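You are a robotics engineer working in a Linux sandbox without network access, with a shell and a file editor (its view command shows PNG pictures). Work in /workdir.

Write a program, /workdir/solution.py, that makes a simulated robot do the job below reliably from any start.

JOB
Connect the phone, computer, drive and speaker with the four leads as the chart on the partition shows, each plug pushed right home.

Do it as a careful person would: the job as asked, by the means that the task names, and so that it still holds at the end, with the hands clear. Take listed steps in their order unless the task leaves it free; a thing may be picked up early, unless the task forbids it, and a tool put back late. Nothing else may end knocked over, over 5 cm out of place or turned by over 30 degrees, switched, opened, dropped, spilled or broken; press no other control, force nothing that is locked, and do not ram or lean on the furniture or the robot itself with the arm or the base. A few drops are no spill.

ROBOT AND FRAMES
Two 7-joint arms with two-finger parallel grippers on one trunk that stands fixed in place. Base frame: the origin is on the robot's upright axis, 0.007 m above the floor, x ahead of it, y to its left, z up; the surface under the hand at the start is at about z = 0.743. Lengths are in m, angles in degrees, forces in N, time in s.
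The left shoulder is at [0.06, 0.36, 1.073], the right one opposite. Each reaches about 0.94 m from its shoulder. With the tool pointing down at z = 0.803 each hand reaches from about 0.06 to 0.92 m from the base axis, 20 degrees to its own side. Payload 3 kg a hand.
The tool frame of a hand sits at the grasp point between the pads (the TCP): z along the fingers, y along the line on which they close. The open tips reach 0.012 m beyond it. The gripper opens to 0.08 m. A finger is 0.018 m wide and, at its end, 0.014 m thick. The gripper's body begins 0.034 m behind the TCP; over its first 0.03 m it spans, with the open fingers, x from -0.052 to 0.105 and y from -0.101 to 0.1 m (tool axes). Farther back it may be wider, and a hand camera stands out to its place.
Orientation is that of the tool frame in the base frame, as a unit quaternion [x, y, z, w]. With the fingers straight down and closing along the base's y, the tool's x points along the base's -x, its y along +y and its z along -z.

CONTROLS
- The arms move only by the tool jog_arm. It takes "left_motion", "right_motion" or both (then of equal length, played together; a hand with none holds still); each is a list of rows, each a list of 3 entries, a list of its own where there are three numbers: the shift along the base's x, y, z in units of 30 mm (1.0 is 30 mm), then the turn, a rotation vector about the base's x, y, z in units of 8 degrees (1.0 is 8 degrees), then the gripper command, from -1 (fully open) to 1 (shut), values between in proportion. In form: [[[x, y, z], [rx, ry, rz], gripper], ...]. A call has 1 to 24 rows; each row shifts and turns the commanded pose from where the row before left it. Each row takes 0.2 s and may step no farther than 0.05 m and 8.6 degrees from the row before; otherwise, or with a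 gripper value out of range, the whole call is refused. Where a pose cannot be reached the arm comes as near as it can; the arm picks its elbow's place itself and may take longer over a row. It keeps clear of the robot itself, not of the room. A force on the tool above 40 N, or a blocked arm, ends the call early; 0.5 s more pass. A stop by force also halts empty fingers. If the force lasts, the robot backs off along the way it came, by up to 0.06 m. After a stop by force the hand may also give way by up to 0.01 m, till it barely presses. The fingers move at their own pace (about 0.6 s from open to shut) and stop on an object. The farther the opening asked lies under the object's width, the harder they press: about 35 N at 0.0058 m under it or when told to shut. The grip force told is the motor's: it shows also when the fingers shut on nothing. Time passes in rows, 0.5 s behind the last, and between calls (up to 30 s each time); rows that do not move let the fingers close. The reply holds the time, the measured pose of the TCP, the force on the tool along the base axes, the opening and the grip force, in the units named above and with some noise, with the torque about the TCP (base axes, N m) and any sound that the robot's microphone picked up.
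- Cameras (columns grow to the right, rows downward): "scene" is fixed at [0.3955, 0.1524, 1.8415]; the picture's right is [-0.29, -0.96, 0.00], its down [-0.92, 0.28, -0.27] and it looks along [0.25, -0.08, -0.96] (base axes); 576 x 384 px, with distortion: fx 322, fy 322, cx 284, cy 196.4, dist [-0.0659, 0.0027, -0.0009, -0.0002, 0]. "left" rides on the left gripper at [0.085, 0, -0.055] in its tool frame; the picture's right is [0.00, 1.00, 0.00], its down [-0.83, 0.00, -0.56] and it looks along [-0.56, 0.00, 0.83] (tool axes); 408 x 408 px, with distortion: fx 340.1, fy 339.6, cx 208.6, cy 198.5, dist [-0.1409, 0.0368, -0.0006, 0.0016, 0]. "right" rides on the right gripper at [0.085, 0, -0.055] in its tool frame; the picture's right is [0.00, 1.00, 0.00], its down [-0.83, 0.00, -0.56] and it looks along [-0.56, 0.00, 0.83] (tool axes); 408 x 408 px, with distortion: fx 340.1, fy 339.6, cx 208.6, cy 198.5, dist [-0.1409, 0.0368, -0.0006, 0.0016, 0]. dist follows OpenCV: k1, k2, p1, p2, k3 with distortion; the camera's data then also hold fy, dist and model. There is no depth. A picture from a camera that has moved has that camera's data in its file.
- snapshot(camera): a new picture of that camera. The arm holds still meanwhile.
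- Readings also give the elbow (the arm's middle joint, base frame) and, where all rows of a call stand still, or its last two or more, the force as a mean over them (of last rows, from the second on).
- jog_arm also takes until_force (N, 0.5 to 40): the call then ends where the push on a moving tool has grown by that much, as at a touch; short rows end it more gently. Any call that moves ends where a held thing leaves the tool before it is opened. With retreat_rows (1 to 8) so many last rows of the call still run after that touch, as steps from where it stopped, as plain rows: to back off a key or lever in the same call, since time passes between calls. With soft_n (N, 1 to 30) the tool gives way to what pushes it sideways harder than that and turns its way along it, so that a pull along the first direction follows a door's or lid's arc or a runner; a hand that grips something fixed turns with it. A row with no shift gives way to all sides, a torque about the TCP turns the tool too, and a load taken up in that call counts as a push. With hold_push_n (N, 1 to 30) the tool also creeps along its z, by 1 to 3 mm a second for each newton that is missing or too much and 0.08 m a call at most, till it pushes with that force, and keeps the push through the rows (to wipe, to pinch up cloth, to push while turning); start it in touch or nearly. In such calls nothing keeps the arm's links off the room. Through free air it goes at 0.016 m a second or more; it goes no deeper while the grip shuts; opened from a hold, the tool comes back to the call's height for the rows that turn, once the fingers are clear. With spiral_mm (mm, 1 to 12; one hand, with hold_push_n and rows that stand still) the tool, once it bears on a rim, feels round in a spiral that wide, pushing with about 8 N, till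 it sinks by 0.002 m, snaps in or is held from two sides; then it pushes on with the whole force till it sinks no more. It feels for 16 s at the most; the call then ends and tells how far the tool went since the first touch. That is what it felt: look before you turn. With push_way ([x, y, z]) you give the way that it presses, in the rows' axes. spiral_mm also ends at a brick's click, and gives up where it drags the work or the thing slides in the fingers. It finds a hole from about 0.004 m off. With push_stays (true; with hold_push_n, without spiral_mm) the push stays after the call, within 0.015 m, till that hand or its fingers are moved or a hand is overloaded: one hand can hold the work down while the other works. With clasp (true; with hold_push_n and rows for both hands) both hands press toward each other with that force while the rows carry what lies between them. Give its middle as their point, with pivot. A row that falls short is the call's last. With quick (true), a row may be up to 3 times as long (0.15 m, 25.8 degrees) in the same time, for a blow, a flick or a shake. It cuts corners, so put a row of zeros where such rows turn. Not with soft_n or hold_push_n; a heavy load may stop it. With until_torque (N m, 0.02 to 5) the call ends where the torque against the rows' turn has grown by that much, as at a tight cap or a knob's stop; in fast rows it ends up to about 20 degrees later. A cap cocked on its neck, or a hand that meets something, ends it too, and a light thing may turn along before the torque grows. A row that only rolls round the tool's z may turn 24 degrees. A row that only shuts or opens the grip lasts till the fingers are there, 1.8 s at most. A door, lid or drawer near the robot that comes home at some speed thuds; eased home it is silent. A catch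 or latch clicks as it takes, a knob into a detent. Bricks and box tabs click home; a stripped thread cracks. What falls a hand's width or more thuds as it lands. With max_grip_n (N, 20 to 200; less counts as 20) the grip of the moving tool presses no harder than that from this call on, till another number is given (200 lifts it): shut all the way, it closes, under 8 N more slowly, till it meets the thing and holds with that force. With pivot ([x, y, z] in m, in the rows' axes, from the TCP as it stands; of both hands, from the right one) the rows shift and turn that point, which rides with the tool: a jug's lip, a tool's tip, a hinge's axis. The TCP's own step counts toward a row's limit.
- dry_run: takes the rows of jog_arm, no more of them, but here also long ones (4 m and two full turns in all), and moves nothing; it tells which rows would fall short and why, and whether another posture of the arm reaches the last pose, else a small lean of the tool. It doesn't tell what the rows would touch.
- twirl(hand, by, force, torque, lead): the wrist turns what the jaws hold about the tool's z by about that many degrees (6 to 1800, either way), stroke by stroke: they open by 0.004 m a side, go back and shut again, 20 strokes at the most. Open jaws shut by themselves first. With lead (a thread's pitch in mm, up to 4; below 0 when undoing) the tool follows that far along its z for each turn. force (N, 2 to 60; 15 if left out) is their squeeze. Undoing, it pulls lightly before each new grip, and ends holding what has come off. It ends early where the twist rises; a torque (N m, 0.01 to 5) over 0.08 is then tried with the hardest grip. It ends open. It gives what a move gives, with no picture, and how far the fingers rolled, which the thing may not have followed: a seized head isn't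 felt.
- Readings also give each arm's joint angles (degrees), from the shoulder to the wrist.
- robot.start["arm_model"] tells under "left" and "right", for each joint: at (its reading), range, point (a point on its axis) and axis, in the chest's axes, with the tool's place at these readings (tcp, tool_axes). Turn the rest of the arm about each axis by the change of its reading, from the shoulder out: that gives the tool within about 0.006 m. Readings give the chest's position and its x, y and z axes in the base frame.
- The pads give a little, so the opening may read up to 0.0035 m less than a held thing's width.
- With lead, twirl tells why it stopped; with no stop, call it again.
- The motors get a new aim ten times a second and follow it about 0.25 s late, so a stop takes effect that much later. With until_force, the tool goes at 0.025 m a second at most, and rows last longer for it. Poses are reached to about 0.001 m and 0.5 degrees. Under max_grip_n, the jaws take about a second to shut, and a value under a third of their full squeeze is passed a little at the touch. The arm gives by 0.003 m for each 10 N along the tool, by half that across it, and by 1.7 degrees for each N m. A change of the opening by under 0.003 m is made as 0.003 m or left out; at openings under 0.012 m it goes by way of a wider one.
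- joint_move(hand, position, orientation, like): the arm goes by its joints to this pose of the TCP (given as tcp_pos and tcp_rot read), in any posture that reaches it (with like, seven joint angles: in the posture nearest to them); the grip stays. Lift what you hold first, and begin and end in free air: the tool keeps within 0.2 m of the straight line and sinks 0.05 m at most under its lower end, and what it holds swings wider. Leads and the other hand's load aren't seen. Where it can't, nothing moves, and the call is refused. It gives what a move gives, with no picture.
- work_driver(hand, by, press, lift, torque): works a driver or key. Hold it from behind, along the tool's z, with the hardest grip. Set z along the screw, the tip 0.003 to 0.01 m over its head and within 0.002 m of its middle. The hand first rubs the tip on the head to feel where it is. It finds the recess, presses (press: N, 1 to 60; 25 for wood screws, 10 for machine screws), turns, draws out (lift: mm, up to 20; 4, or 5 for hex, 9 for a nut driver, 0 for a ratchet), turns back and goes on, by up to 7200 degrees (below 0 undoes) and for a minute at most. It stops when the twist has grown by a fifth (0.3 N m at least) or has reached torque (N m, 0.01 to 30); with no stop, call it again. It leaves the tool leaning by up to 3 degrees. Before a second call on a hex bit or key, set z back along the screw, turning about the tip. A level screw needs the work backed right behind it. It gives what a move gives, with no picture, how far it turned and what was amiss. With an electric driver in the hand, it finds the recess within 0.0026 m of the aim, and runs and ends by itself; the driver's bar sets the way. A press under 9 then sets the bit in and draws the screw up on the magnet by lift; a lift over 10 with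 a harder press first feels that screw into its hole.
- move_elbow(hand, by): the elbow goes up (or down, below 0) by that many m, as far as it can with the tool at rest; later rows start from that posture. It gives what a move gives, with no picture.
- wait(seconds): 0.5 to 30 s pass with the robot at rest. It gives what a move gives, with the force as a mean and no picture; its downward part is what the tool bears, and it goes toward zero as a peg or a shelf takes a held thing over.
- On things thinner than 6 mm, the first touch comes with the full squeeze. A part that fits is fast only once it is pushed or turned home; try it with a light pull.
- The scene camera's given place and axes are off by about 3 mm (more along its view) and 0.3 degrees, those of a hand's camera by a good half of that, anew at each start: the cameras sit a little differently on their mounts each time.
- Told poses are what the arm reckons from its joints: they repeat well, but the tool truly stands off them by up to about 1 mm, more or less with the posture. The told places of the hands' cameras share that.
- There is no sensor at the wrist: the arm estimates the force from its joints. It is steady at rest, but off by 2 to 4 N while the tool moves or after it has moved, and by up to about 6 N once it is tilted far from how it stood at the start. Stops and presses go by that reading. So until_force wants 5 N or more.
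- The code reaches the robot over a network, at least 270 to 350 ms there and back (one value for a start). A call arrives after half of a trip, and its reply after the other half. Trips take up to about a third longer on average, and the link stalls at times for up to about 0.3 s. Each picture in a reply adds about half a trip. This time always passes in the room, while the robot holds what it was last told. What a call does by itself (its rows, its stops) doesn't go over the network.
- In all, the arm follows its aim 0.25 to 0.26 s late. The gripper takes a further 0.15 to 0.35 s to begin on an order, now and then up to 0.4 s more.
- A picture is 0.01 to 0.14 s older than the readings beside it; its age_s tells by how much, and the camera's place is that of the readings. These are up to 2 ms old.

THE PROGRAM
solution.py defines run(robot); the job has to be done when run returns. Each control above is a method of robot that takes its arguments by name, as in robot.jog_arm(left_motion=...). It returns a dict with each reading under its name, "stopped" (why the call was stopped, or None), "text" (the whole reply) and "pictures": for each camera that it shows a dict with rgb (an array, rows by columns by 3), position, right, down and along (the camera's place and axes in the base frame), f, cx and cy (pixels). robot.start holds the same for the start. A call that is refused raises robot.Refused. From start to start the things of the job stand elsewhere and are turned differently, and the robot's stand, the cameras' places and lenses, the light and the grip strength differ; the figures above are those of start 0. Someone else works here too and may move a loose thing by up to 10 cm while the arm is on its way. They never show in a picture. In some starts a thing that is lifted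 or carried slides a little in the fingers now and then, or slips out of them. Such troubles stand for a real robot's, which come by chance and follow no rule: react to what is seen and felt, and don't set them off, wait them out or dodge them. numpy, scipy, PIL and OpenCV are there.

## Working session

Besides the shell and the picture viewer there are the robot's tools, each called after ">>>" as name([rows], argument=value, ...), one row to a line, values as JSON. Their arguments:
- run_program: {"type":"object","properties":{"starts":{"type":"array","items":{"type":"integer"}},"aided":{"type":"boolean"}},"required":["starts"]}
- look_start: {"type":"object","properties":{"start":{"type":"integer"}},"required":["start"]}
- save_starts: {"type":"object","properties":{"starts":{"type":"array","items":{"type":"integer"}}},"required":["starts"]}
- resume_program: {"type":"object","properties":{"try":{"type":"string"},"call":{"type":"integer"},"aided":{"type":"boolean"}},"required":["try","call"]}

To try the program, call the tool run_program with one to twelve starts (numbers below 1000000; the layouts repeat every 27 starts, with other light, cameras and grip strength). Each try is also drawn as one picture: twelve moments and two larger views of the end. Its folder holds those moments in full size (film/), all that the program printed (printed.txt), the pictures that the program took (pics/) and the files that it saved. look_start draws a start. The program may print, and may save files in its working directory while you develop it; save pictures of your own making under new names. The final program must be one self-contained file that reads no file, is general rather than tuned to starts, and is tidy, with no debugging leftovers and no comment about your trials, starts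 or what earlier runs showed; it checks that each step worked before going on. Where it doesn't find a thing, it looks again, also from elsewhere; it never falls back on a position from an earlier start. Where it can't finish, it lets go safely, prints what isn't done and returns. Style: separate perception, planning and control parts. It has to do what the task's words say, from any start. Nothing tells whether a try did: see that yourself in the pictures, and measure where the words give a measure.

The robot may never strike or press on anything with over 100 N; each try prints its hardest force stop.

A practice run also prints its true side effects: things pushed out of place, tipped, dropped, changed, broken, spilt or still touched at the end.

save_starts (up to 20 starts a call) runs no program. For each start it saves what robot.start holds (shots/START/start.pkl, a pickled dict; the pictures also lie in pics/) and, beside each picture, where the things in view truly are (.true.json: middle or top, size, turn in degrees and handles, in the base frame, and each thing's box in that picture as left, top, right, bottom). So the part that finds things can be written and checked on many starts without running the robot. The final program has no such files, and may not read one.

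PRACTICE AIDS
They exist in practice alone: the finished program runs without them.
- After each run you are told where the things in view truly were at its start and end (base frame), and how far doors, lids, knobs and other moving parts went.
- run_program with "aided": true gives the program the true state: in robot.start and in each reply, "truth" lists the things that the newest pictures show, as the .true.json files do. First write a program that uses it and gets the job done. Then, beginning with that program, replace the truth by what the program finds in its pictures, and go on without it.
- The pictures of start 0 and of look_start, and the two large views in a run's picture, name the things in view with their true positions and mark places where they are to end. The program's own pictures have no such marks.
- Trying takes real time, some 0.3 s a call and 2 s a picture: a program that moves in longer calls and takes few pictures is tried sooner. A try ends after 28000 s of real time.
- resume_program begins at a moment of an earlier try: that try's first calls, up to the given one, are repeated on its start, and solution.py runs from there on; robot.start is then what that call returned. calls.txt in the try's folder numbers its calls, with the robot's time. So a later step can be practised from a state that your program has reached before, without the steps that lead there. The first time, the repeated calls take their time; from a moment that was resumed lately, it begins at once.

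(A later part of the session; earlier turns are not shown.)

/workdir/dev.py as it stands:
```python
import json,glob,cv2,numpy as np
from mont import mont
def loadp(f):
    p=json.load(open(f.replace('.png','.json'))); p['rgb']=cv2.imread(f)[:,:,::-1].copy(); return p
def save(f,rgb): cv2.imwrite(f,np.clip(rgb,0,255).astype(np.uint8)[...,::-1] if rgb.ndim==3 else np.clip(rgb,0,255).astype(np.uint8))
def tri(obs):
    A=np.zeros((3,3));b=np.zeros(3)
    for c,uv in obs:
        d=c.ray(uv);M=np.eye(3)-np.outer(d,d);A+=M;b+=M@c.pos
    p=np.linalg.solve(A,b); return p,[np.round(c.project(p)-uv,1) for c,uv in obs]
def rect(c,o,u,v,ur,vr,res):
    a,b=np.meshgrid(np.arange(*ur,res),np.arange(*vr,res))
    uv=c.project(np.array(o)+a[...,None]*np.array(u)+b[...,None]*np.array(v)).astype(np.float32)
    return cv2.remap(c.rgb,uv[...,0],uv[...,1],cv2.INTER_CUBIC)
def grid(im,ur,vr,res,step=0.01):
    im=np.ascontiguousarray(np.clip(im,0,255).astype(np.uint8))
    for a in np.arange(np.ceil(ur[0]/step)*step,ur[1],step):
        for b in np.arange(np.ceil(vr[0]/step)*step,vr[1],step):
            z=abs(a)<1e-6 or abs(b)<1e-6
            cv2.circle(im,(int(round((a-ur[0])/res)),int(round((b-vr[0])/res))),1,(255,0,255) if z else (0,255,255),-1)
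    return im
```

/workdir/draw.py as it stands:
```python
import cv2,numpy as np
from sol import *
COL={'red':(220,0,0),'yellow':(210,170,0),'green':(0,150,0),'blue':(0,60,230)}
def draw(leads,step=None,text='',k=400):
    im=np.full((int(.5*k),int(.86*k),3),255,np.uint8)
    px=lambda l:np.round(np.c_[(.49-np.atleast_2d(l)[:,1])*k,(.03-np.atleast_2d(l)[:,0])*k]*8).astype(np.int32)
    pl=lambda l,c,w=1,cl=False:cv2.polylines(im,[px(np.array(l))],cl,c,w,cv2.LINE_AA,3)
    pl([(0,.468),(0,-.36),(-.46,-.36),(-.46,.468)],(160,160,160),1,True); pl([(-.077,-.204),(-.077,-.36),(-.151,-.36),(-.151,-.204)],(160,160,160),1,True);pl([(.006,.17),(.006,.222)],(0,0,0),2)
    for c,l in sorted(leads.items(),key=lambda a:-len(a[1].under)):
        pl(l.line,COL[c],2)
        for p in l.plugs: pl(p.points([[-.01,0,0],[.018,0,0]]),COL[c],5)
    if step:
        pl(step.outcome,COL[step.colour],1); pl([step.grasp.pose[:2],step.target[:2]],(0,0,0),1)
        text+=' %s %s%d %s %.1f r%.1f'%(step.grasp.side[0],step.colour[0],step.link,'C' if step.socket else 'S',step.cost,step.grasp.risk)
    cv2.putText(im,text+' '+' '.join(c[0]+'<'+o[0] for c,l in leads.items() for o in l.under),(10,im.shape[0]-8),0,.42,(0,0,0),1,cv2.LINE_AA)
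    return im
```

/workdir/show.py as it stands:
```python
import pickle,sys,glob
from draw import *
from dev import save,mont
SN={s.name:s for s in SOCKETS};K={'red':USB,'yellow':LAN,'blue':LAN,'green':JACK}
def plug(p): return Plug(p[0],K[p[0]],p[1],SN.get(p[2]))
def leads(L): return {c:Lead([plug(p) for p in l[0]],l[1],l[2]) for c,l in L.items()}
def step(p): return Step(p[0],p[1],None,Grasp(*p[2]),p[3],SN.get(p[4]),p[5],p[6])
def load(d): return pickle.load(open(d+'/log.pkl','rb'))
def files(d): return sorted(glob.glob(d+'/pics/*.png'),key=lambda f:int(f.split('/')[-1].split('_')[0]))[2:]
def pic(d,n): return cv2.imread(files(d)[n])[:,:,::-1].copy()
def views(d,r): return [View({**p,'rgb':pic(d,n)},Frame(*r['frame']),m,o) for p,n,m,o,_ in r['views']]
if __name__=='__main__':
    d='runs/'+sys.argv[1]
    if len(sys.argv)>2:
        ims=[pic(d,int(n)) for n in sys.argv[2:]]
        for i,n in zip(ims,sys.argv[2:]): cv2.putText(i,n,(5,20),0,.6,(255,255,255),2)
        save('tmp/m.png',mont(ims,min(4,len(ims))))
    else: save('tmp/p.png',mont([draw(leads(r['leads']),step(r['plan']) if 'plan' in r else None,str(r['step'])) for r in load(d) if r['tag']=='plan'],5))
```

View /workdir/tmp/p.png

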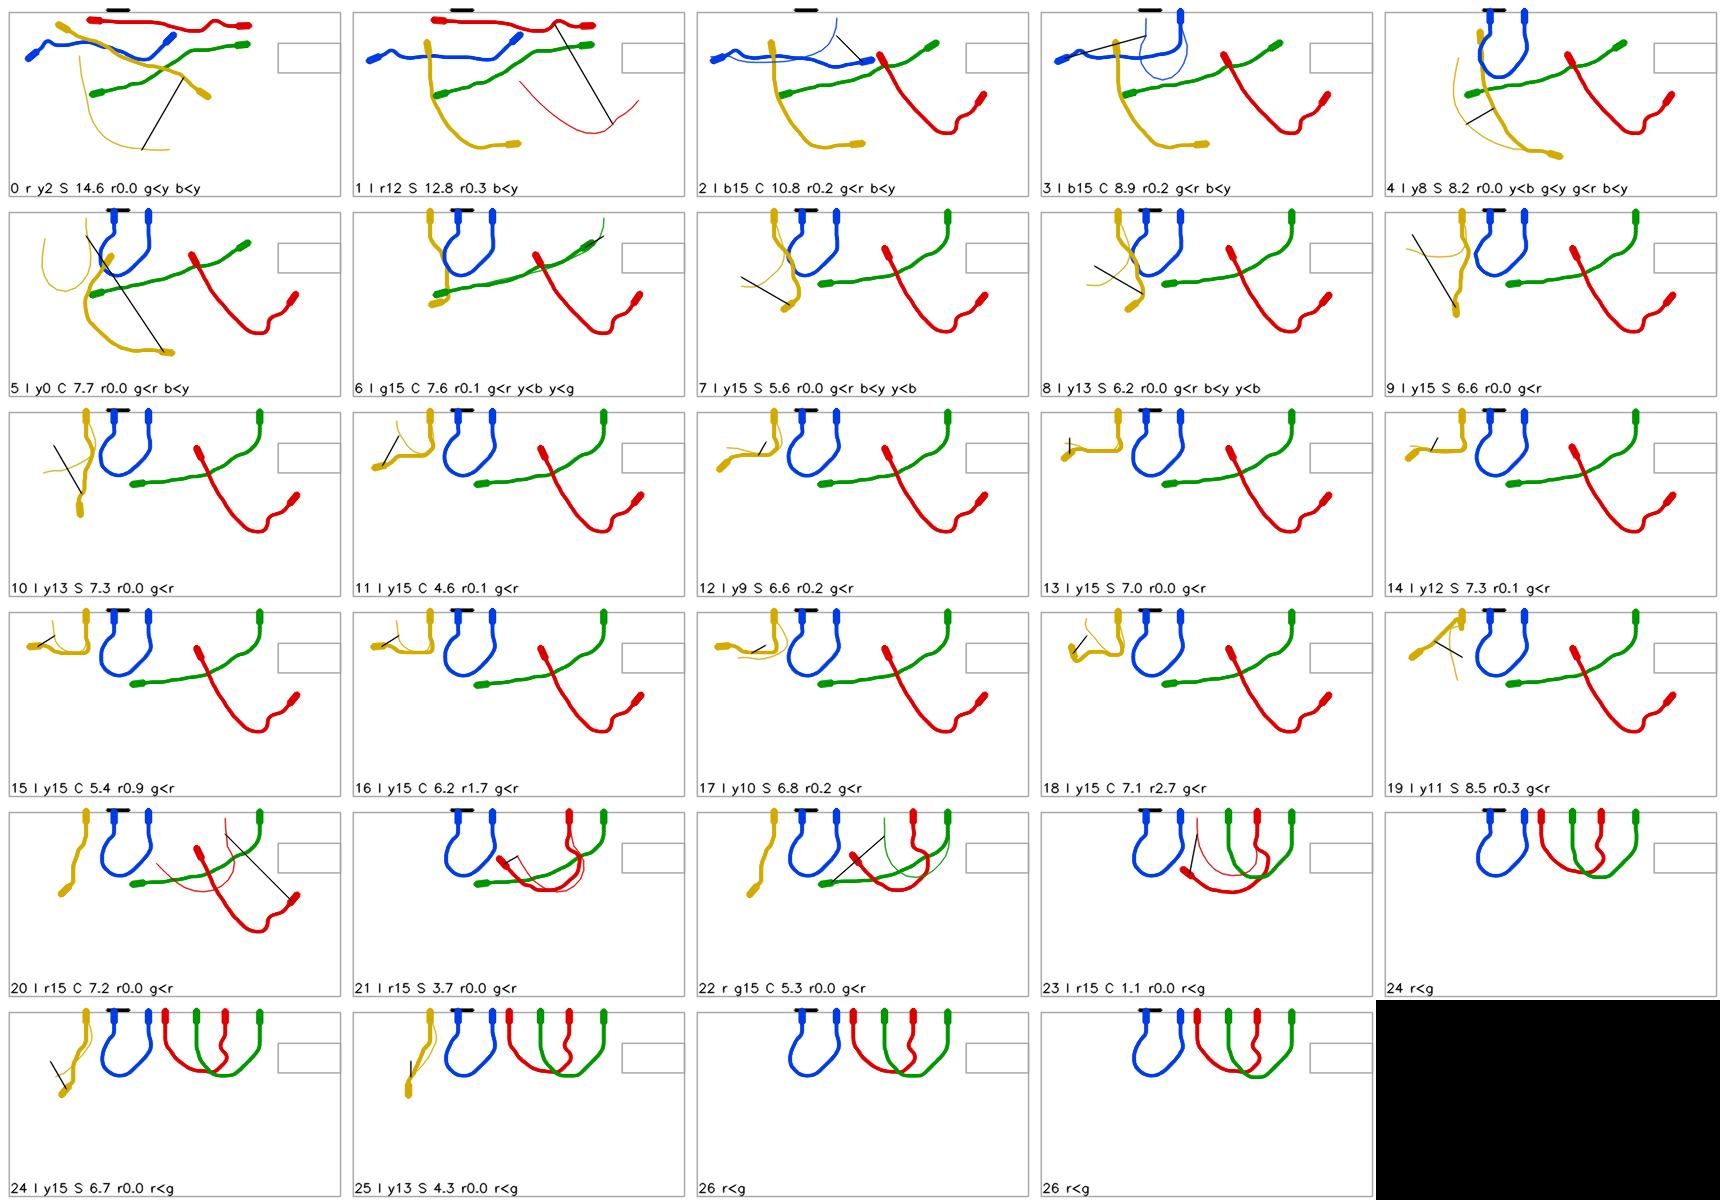

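```bash
cd /workdir && grep -v "push\|tuck\|socket\|eased" runs/019_start148/log.txt | cut -c1-170 | sed -n 14,30p; python3 show.py 019_start148 19 24 67 120 128 135 176 191
```

```text
  probe  {'depth': 8.5, 'y': 0.0, 'z': 0.0, 'at': [0.1, 0.3]} [ 1.6 -0.6 -0.2]  True
#4 t=242 [20, 21] left yellow8 -> [-280.  266.   12.   59.    0.    0.] grasp [-240.  197.   12.   24.    0.    0.] risk 0.00 cost 8.17
  down [-0.6  0.6 -0.1] True J [ 21.  20.   2. 150.  -4.  10.  52.] elbow 0.30
#5 t=284 [23, 24] left yellow0 -> phone LAN grasp [-349.   82.   13.  -98.    0.   10.] risk 0.00 cost 7.66
  located [25, 26] [-351.4   76.     6.   -97.1    0.    -0. ] ERR [1.1 0.7 1.1] 178.7 tilt 90
  down [ 0.2  0.3 -0.1] True J [ 27.  20.  23. 154.  39.  -0. -87.] elbow 0.26
  hold [27] [  2.2  -7.8 -10.4] seen [ 2.8  0.6 -9.2 -0.5 -8.1] 0.93 w 0.0133 ERR [ 1.7 -0.3  0.4] 179.8 tilt 90
  probe  {'depth': 8.3, 'y': 0.0, 'z': 0.0, 'at': [0.2, 0.1]} [ 0.5 -2.3 -0.5]  True
  survey [28, 29] only ['red', 'green', 'blue']
  survey [28, 29, 30, 31] only ['red', 'green', 'blue']
#6 t=365 [28, 29, 30, 31, 32, 33] left green15 -> speaker IN grasp [ -87. -112.   15.  -58.    4.   10.] risk 0.06 cost 7.63
  located [34, 35] [ -81.8 -114.8    5.   -57.8    0.    -0. ] ERR [0.8 1.  0.1] 0.1 tilt 90
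  down [-0.   0.2  0.2] True J [ 38.  51.   4.  90. -10.  28.  -9.] elbow 0.19
  hold [36] [  1.4 -10.8  -9.6] seen [  2.9   0.5 -11.2  -2.1  -8.5] 0.89 w 0.009 ERR [1.9 0.6 0.9] 0.2 tilt 90
  probe  {'depth': 10.9, 'y': 0.0, 'z': 0.0, 'at': [0.3, -0.3]} [-0.9 -1.9 -0.2]  True
  survey [37, 38] only ['red', 'green', 'blue']
  survey [37, 38, 39, 40] only ['red', 'green', 'blue']
```

View /workdir/tmp/m.png

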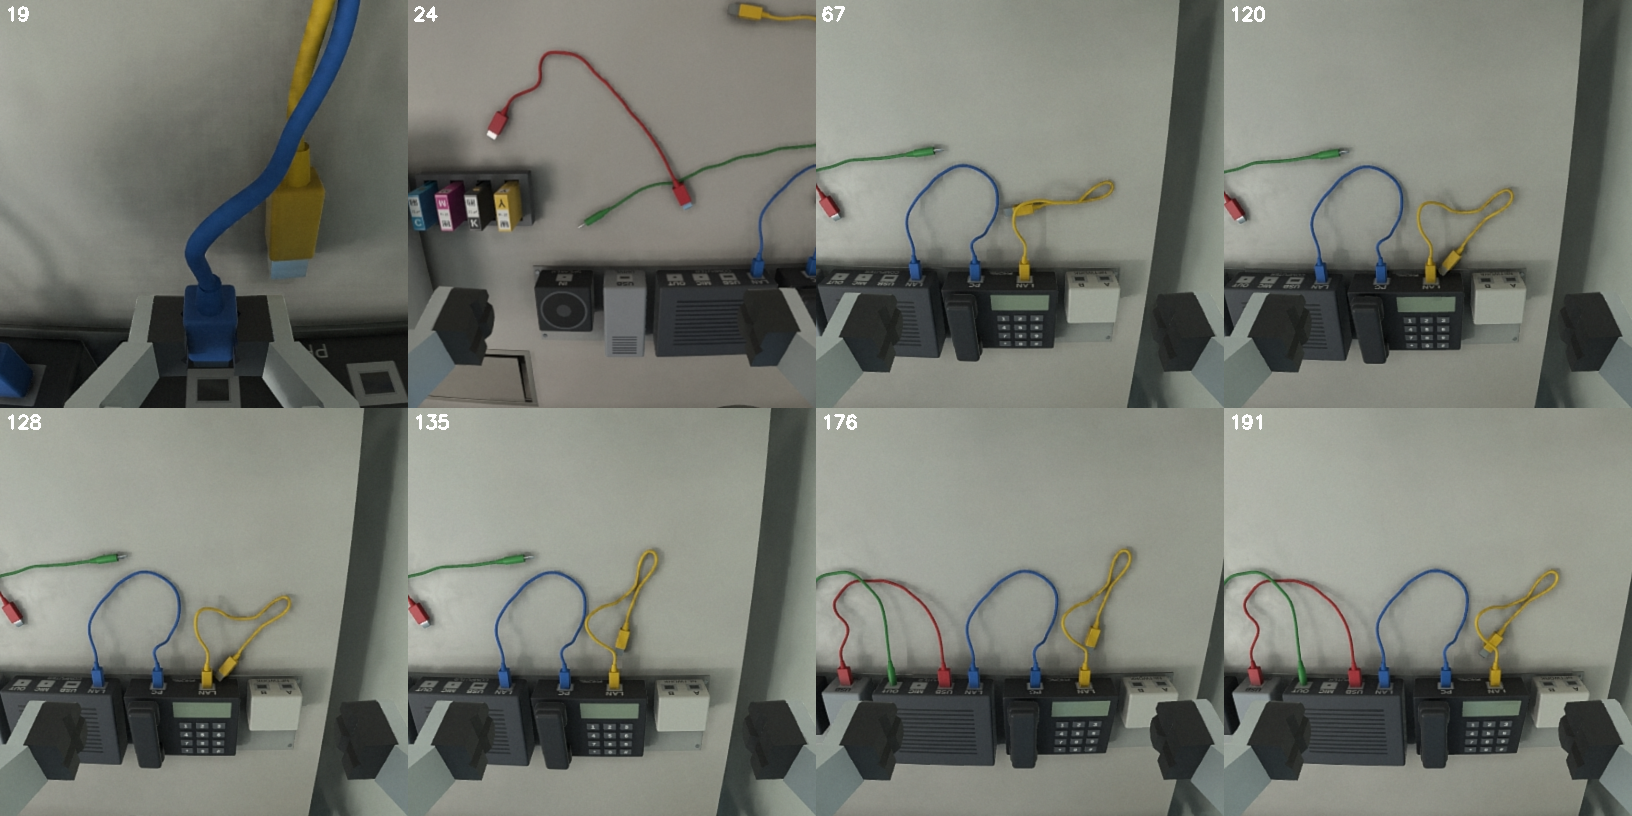

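```bash
cd /workdir && python3 show.py 019_start154 && cp tmp/p.png tmp/p154.png; python3 show.py 019_start149 && cp tmp/p.png tmp/p149.png
```

```text
(no output)
```

View /workdir/tmp/p154.png

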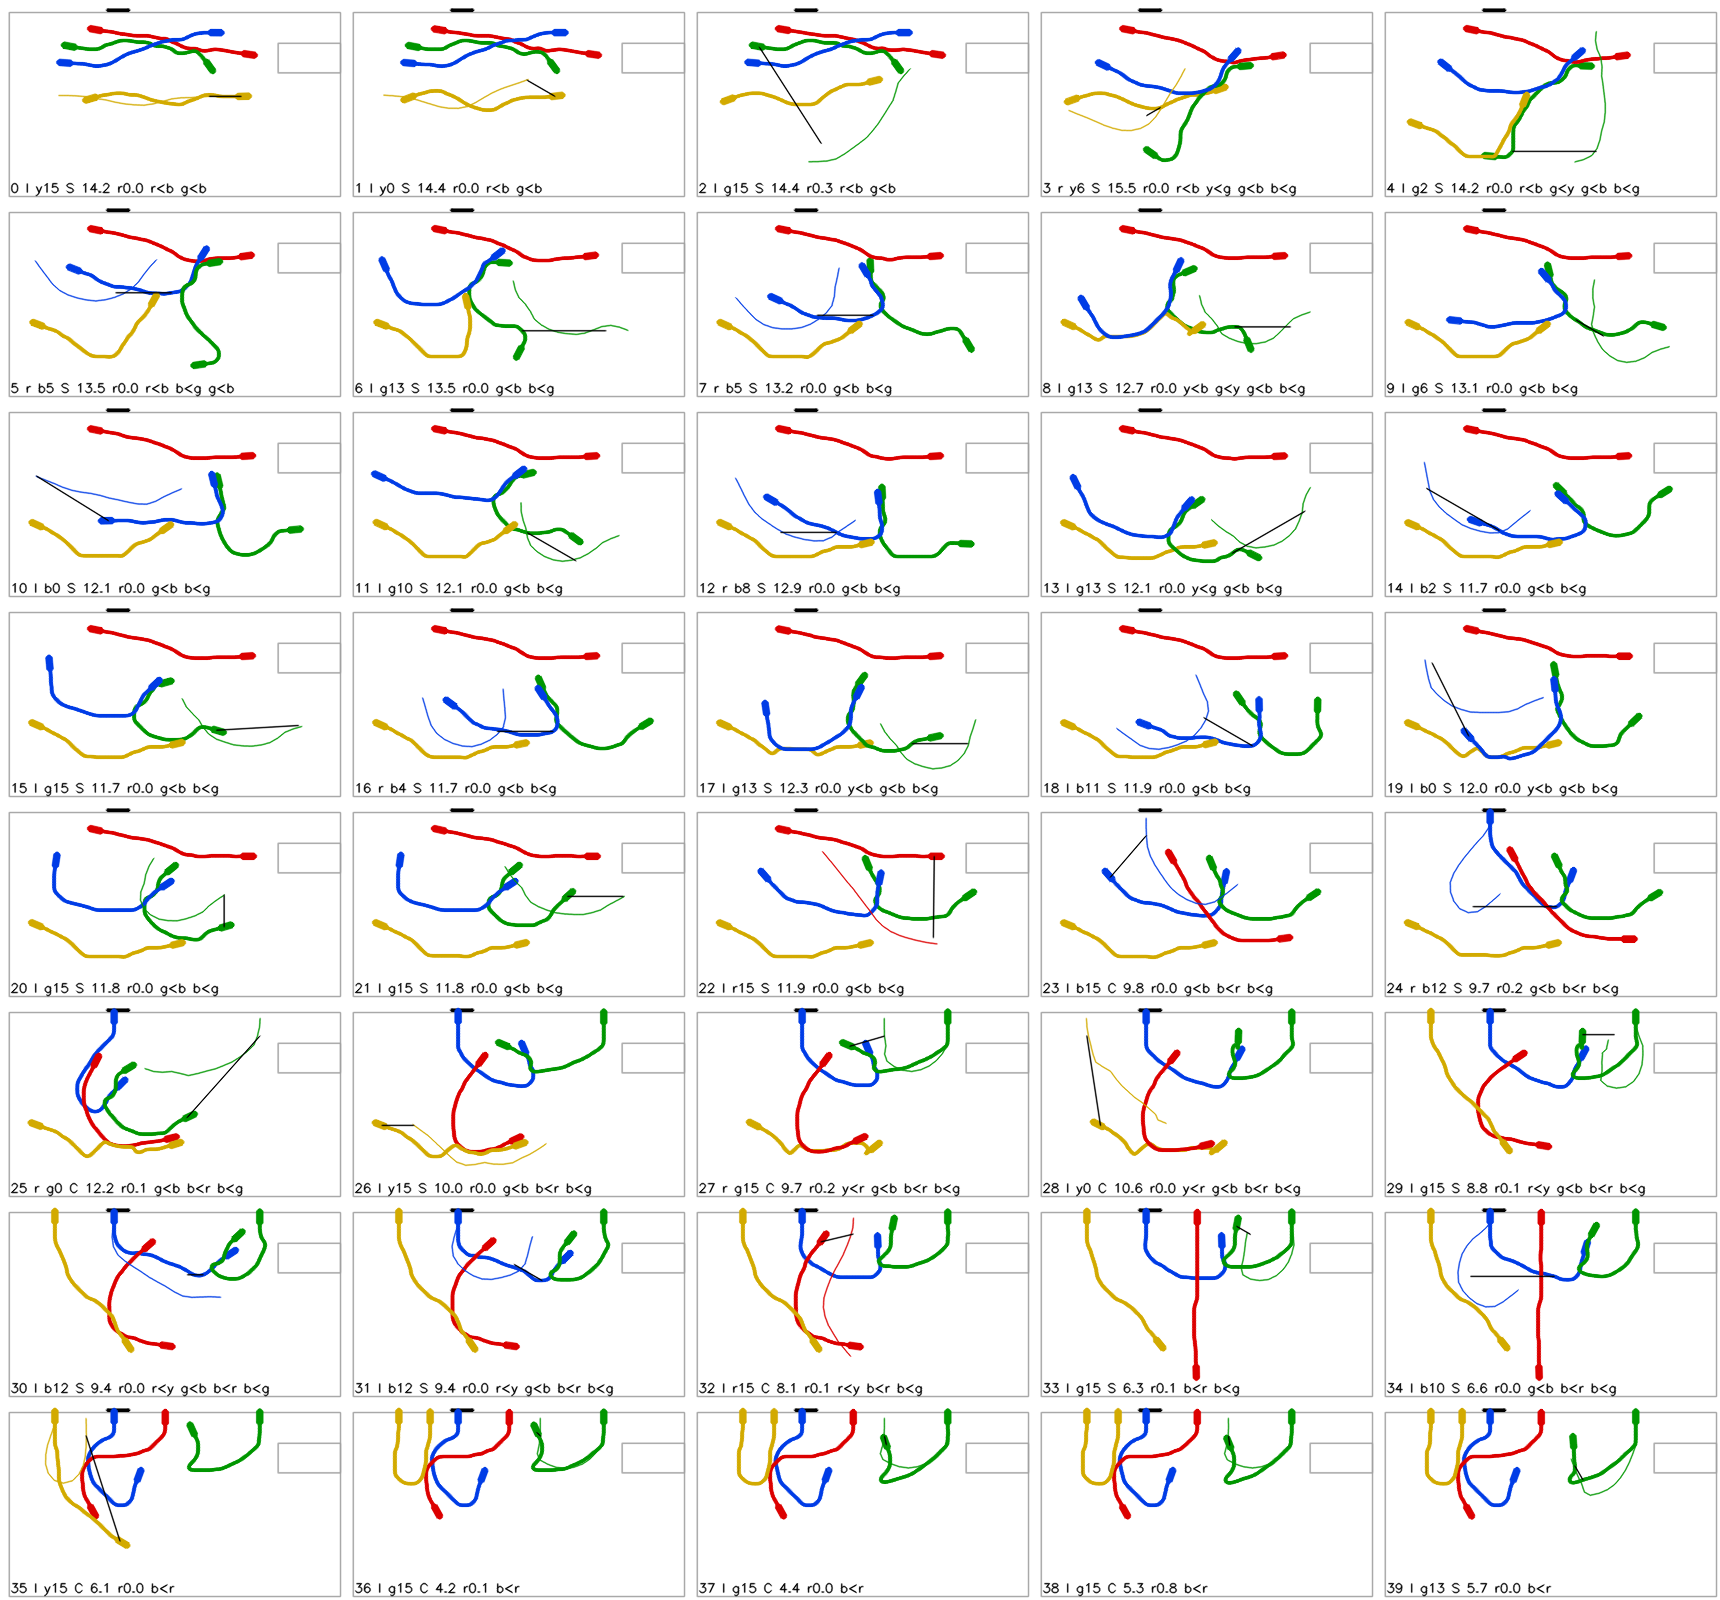

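View /workdir/tmp/p149.png

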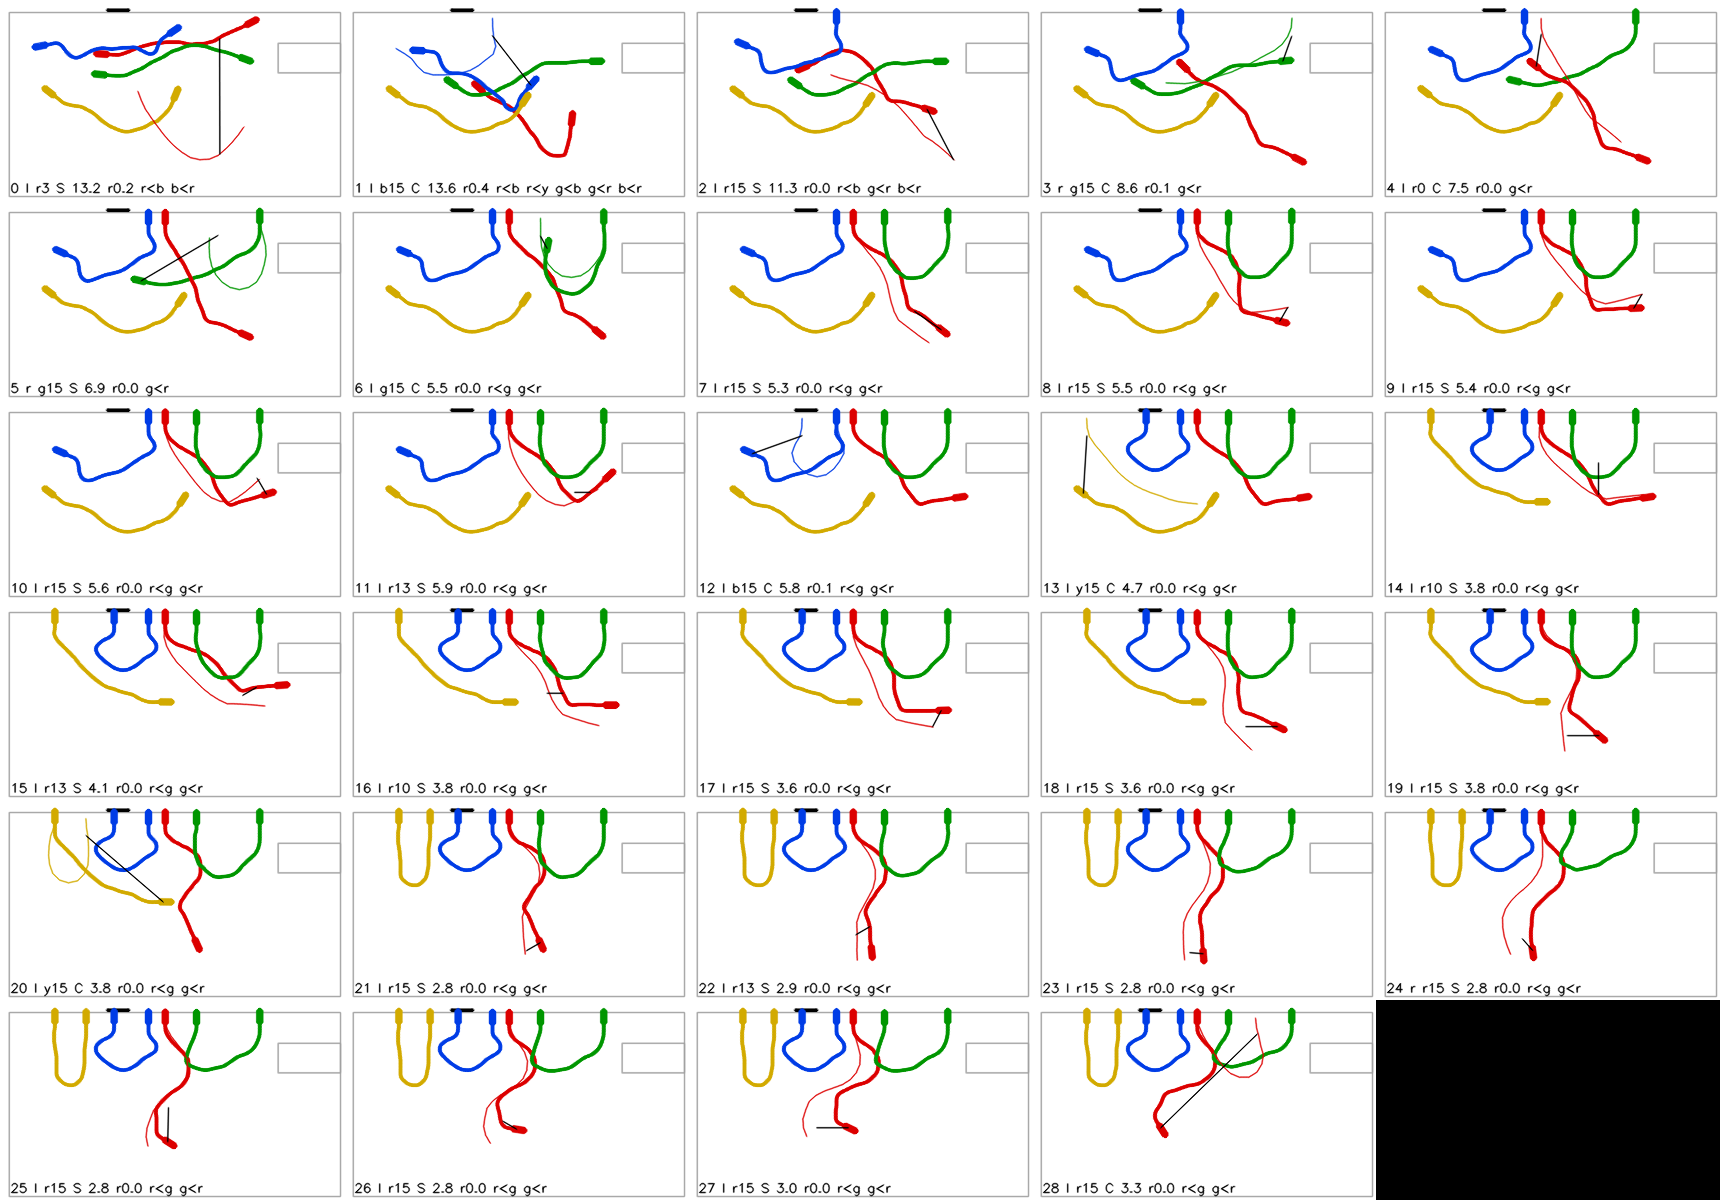

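```bash
cd /workdir && python3 show.py 019_start155 && cp tmp/p.png tmp/p155.png; python3 show.py 019_start152 && cp tmp/p.png tmp/p152.png; python3 - <<'E'
import cv2,numpy as np
a=cv2.imread('tmp/p155.png');b=cv2.imread('tmp/p152.png');cv2.imwrite('tmp/p.png',np.vstack([a,b]))
E
grep -v "push\|tuck\|socket\|eased" runs/019_start155/log.txt | cut -c1-190 | sed -n '/^#7/,/^#15/p'; echo;  grep -v "tuck\|socket" runs/019_start154/log.txt | cut -c1-190 | sed -n '/^#27/,/^#28/p;/^#36/,/^#39/p'
```

```text
#7 t=345 [33, 34] right red0 -> computer USB grasp [-61.  57.  17.  71.  -7.  10.] risk 0.14 cost 6.21
  located [35, 36] [-57.5  61.1   5.   72.2   0.   -0. ] ERR [-0.2 -0.9  0.6] -0.5 tilt 90
  down [-0.4 -0.2  0.5] True J [ 19.  61.  21.  79. -29.  33. -26.] elbow -0.24
  hold [37] [  1.2 -12.7 -10. ] seen [  4.3  -0.9 -15.    3.2  -9.1] 0.89 w 0.0161 ERR [0.3 0.5 0.1] 0.2 tilt 91
  probe  {'depth': 1.0, 'y': 0.0, 'z': 0.0, 'at': [0.2, 0.2]} [-0.2 -1.6  2.2]  True
  probe  {'depth': 4.4, 'y': 0.0, 'z': 1.8, 'at': [-0.3, 1.2]} [ 3.4  0.3 -0.5]  True
#8 t=401 [38, 39] left red15 -> drive USB grasp [-286. -156.   13. -132.    0.   10.] risk 0.00 cost 6.65
  located [40, 41] [-288.1 -158.7    5.  -132.1    0.    -0. ] ERR [-0.1  1.   0.6] 0.2 tilt 90
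  down [ 0.5 -0.2 -0.8] True J [ 27.  48.  23. 104. -14.  31. -73.] elbow 0.20
  hold [42] [ 2.  -8.1 -9.8] seen [  4.2   0.6  -9.5   0.6 -12.2] 0.92 w 0.0164 ERR [-1.7 -0.2  0.6] 0.8 tilt 90
  probe  {'depth': 1.7, 'y': 0.0, 'z': 0.0, 'at': [0.6, -0.2]} [ 0.4 -2.3 -1.2]  True
  probe  {'depth': -0.8, 'y': 0.0, 'z': 1.8, 'at': [-0.3, 1.3]} [-0.9 -0.6 -1.5]  True
  probe  {'depth': -1.4, 'y': 0.0, 'z': -1.8, 'at': [-0.4, -2.0]} [-1.5 -1.5 -2. ]  True
  probe  {'depth': 3.0, 'y': 1.8, 'z': 0.0, 'at': [0.4, 0.7]} [ 0.8 -3.8 -1. ]  True
#9 t=479 [43, 44] right green15 -> speaker IN grasp [-158.   57.   13.  -26.    0.   10.] risk 0.06 cost 4.46
  located [45, 46] [-143.9   48.9    5.   -27.2    0.    -0. ] ERR [-0.7 -0.4 -0.4] -0.8 tilt 88
  down [0.5 0.4 1.1] True J [ 43.  48.  -3.  96. -14.  32.  76.] elbow -0.17
PRINT green lead: the hand met something or lost its hold; looking again
  at [ -74.4 -127.4   54.1   -2.7    0.5   10. ] [ 0.4  5.1 -0.8] 0.009 stopped in row 22 (right hand): the force on the tool changed by as much as was asked; the commanded pose now lies on 
#10 t=524 [47, 48] right green15 -> [-148.  -17.   14.  129.    0.  -15.] grasp [ -79. -139.   16.  129.   -4.  -15.] risk 0.19 cost 5.46
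  located [49, 50] [ -75.5 -139.7    5.   -50.3    0.    -0. ] ERR [-1.5  1.4 -0.4] 0.1 tilt 87
  down [-0.3  0.5  0.4] True J [ 13.  45.  10. 104. -43.  28. -75.] elbow -0.29
#11 t=571 [51, 52] left red11 -> [-112.   71.   12.   14.    0.    0.] grasp [-182.  -50.   12.  -21.    0.    0.] risk 0.00 cost 6.72
  down [-0.   0.2 -0.6] True J [ 32.  44.   6. 105.  -8.  32.  26.] elbow 0.20
  survey [54, 55] only ['yellow', 'green', 'blue']
  survey [54, 55, 56, 57] only ['yellow', 'green', 'blue']
#12 t=626 [54, 55, 56, 57, 58, 59] left red11 -> [-100.  113.   12.  -17.    0.    0.] grasp [-169.   73.   12.   18.    0.    0.] risk 0.09 cost 7.24
  down [ 0.3  0.4 -0.4] True J [ 26.  36.   1. 120.  -2.  23.  50.] elbow 0.24
  survey [61, 62] only ['yellow', 'green', 'blue']
  survey [61, 62, 63, 64] only ['yellow', 'green', 'blue']
  survey [61, 62, 63, 64, 65, 66] only ['yellow', 'green', 'blue']
#13 t=681 [61, 62, 63, 64, 65, 66] right green15 -> speaker IN grasp [-149.  -21.   13.  -49.    0.   10.] risk 0.00 cost 5.56
  located [67, 68] [-146.8  -24.6    5.   -49.     0.    -0. ] ERR [ 0.3 -0.1  0.6] -0.7 tilt 90
  down [ 0.9 -0.   0.3] True J [ 42.  44.  -8. 104.  -9.  31.  90.] elbow -0.18
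  hold [69] [  0.9  -9.  -10. ] seen [  2.8  -1.2  -7.7  -7.2 -14.2] 0.82 w 0.009 ERR [ 0.1  0.1 -0.2] 0.3 tilt 90
  probe  {'depth': 9.7, 'y': 0.0, 'z': 0.0, 'at': [-0.5, -0.1]} [-0.9  0.1 -0.8]  True
  survey [70, 71] only ['yellow', 'green', 'blue']
  survey [70, 71, 72, 73] only ['yellow', 'green', 'blue']
  survey [70, 71, 72, 73, 74, 75] only ['yellow', 'green', 'blue']
#14 t=743 [70, 71, 72, 73, 74, 75] right green15 -> computer OUT grasp [-188.  133.   13.   98.    0.   10.] risk 0.47 cost 3.64
  located [76, 77] [-187.4  141.3    5.    97.8    0.    -0. ] ERR [ 1.1 -1.5  0.6] 0.1 tilt 90
  down [ 0.3 -0.5  0.6] True J [ 20.  57.  29.  90. -27.  35. -44.] elbow -0.22
  hold [78] [  5.9 -10.3 -10.3] seen [ 10.3  -1.1 -12.7  10.8  -6. ] 0.75 w 0.009 ERR [0.5 0.5 0.5] -0.6 tilt 90
  probe  {'depth': 12.1, 'y': 0.0, 'z': 0.0, 'at': [-0.4, 0.1]} [1.  0.  0.8]  True
  survey [79, 80] only ['yellow', 'green', 'blue']
  survey [79, 80, 81, 82] only ['yellow', 'green', 'blue']
  survey [79, 80, 81, 82, 83, 84] only ['yellow', 'green', 'blue']
#15 t=808 [79, 80, 81, 82, 83, 84] left yellow15 -> network B grasp [-213.  337.   13.   72.    0.   10.] risk 0.00 cost 2.14

#27 t=1276 [101, 102] right green15 -> computer OUT grasp [-84.  87.  16.  67.  -7.  10.] risk 0.17 cost 9.73
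  located [103, 104] [-78.2  93.5   5.   57.    0.   -0. ] ERR [ 3.  -1.3 -4.6] 36.2 tilt 73
  down [-0.2 -0.1  0.6] True J [ 31.  55.   8.  83. -19.  31.  -9.] elbow -0.19
  hold [105] [  1.2 -12.7 -10.2] seen [  3.2  -1.2 -11.4 -10.4 -18.2] 0.75 w 0.0094 ERR [ 2.3  1.1 -4.6] 49.3 tilt 73
PRINT green lead: the plug has slid in the fingers; looking again
  at [-81.8 -20.2  51.3   0.1   0.3  10.1] [ 0.2 -0.9  0.1] 0.0094 None [34.1, 42.3, -3.2, 100.7, -5.6, 28.3, 34.3]
#28 t=1327 [106, 107] left yellow0 -> network B grasp [-283.  320.   13.   63.    0.   10.] risk 0.00 cost 10.56
#36 t=1758 [142, 143] left green15 -> computer OUT grasp [-50.   9.  15.  24.  -4.  10.] risk 0.06 cost 4.17
  located [144, 145] [-45.6  11.7   5.   11.6   0.   -0. ] ERR [-0.4  1.3 -3.6] 109.8 tilt 74
  down [-0.4 -0.7 -0. ] True J [34. 49. -5. 95. -0. 26. 45.] elbow 0.21
  hold [146] [  1.7 -10.5 -10. ] seen [  3.    0.3  -8.1  -7.9 -26.5] 0.75 w 0.0094 ERR [-0.8  0.6 -3.7] 119.5 tilt 74
PRINT green lead: the plug has slid in the fingers; looking again
  at [-81.2   0.1  49.8   0.3  -0.2   9.9] [-2.6  0.4 -0.9] 0.0094 None [35.3, 42.3, -4.7, 101.0, -4.8, 28.7, 38.5]
#37 t=1804 [147, 148] left green15 -> computer OUT grasp [-81.  -5.  13.  20.   0.  10.] risk 0.00 cost 4.43
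  located [149, 150] [-76.3  -1.2   5.    6.6   0.   -0. ] ERR [ 0.3  0.9 -3.6] 105.8 tilt 73
  down [-0.1 -0.4  0. ] True J [39. 48. -8. 98. -2. 27. 44.] elbow 0.19
  hold [151] [  1.4  -8.7 -10. ] seen [  2.5   0.3  -5.8  -9.  -28.1] 0.70 w 0.0094 ERR [ 0.3  0.8 -4. ] 105.1 tilt 74
  probe  {'depth': 0.7, 'y': 0.0, 'z': 0.0, 'at': [-0.4, -0.9]} [-2.6  1.   0.1]  True
  probe  {'depth': 1.9, 'y': 0.0, 'z': 1.8, 'at': [0.4, 2.1]} [-1.7  1.9 -2.7]  True
  probe  {'depth': 0.8, 'y': 0.0, 'z': -1.8, 'at': [0.5, -2.7]} [-2.3  1.  -2.3]  True
  probe  {'depth': 1.0, 'y': 1.8, 'z': 0.0, 'at': [1.5, -0.2]} [-0.6  2.3 -0.8]  True
  probe  {'depth': 0.8, 'y': -1.8, 'z': 0.0, 'at': [-2.1, -0.5]} [-2.9  0.2 -0.2]  True
  probe  {'depth': 4.1, 'y': 0.0, 'z': 3.6, 'at': [0.0, 3.1]} [ 0.7  0.7 -1.7]  True
  probe  {'depth': 0.7, 'y': 0.0, 'z': -3.6, 'at': [0.4, -5.1]} [-1.   1.1 -2.4]  True
  probe  {'depth': 3.7, 'y': 0.0, 'z': 5.4, 'at': [-0.4, 3.3]} [-2.  -0.3 -2.7]  True
  probe  {'depth': 1.1, 'y': 0.0, 'z': -5.4, 'at': [0.1, -5.9]} [-1.1  0.2 -1. ]  True
PRINT green lead: the plug didn't go in; looking again
  at [-82.9   1.7  41.7  -0.1  -0.1  10.2] [-0.3  2.  -1.1] 0.0096 None [36.5, 43.0, -6.0, 101.4, -3.6, 27.3, 37.6]
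#38 t=1907 [152, 153] left green15 -> computer OUT grasp [-83.  -3.  13.  22.   0.  10.] risk 0.80 cost 5.28
  located [154, 155] [-78.2   1.    5.    8.7   0.   -0. ] ERR [ 0.4  1.1 -3.6] 104.9 tilt 73
  down [ 0.  -0.7  0.1] True J [40. 48. -9. 98. -0. 28. 45.] elbow 0.19
  hold [156] [ 1.8 -8.8 -9.8] seen [  3.5   0.2  -6.5  -7.1 -26.9] 0.71 w 0.0094 ERR [ 0.3  0.7 -3.8] 105.0 tilt 74
PRINT green lead: the plug has slid in the fingers; looking again
  at [-81.7  -0.2  47.1  -0.3  -0.1  10. ] [-3.3  1.2 -2. ] 0.0094 None [37.3, 42.6, -6.7, 101.1, -2.2, 28.2, 36.5]
#39 t=1951 [157, 158] left green13 -> [-168.  -26.   12.    2.    0.    0.] grasp [-133.   -6.   12.    2.    0.    0.] risk 0.00 cost 5.71
```

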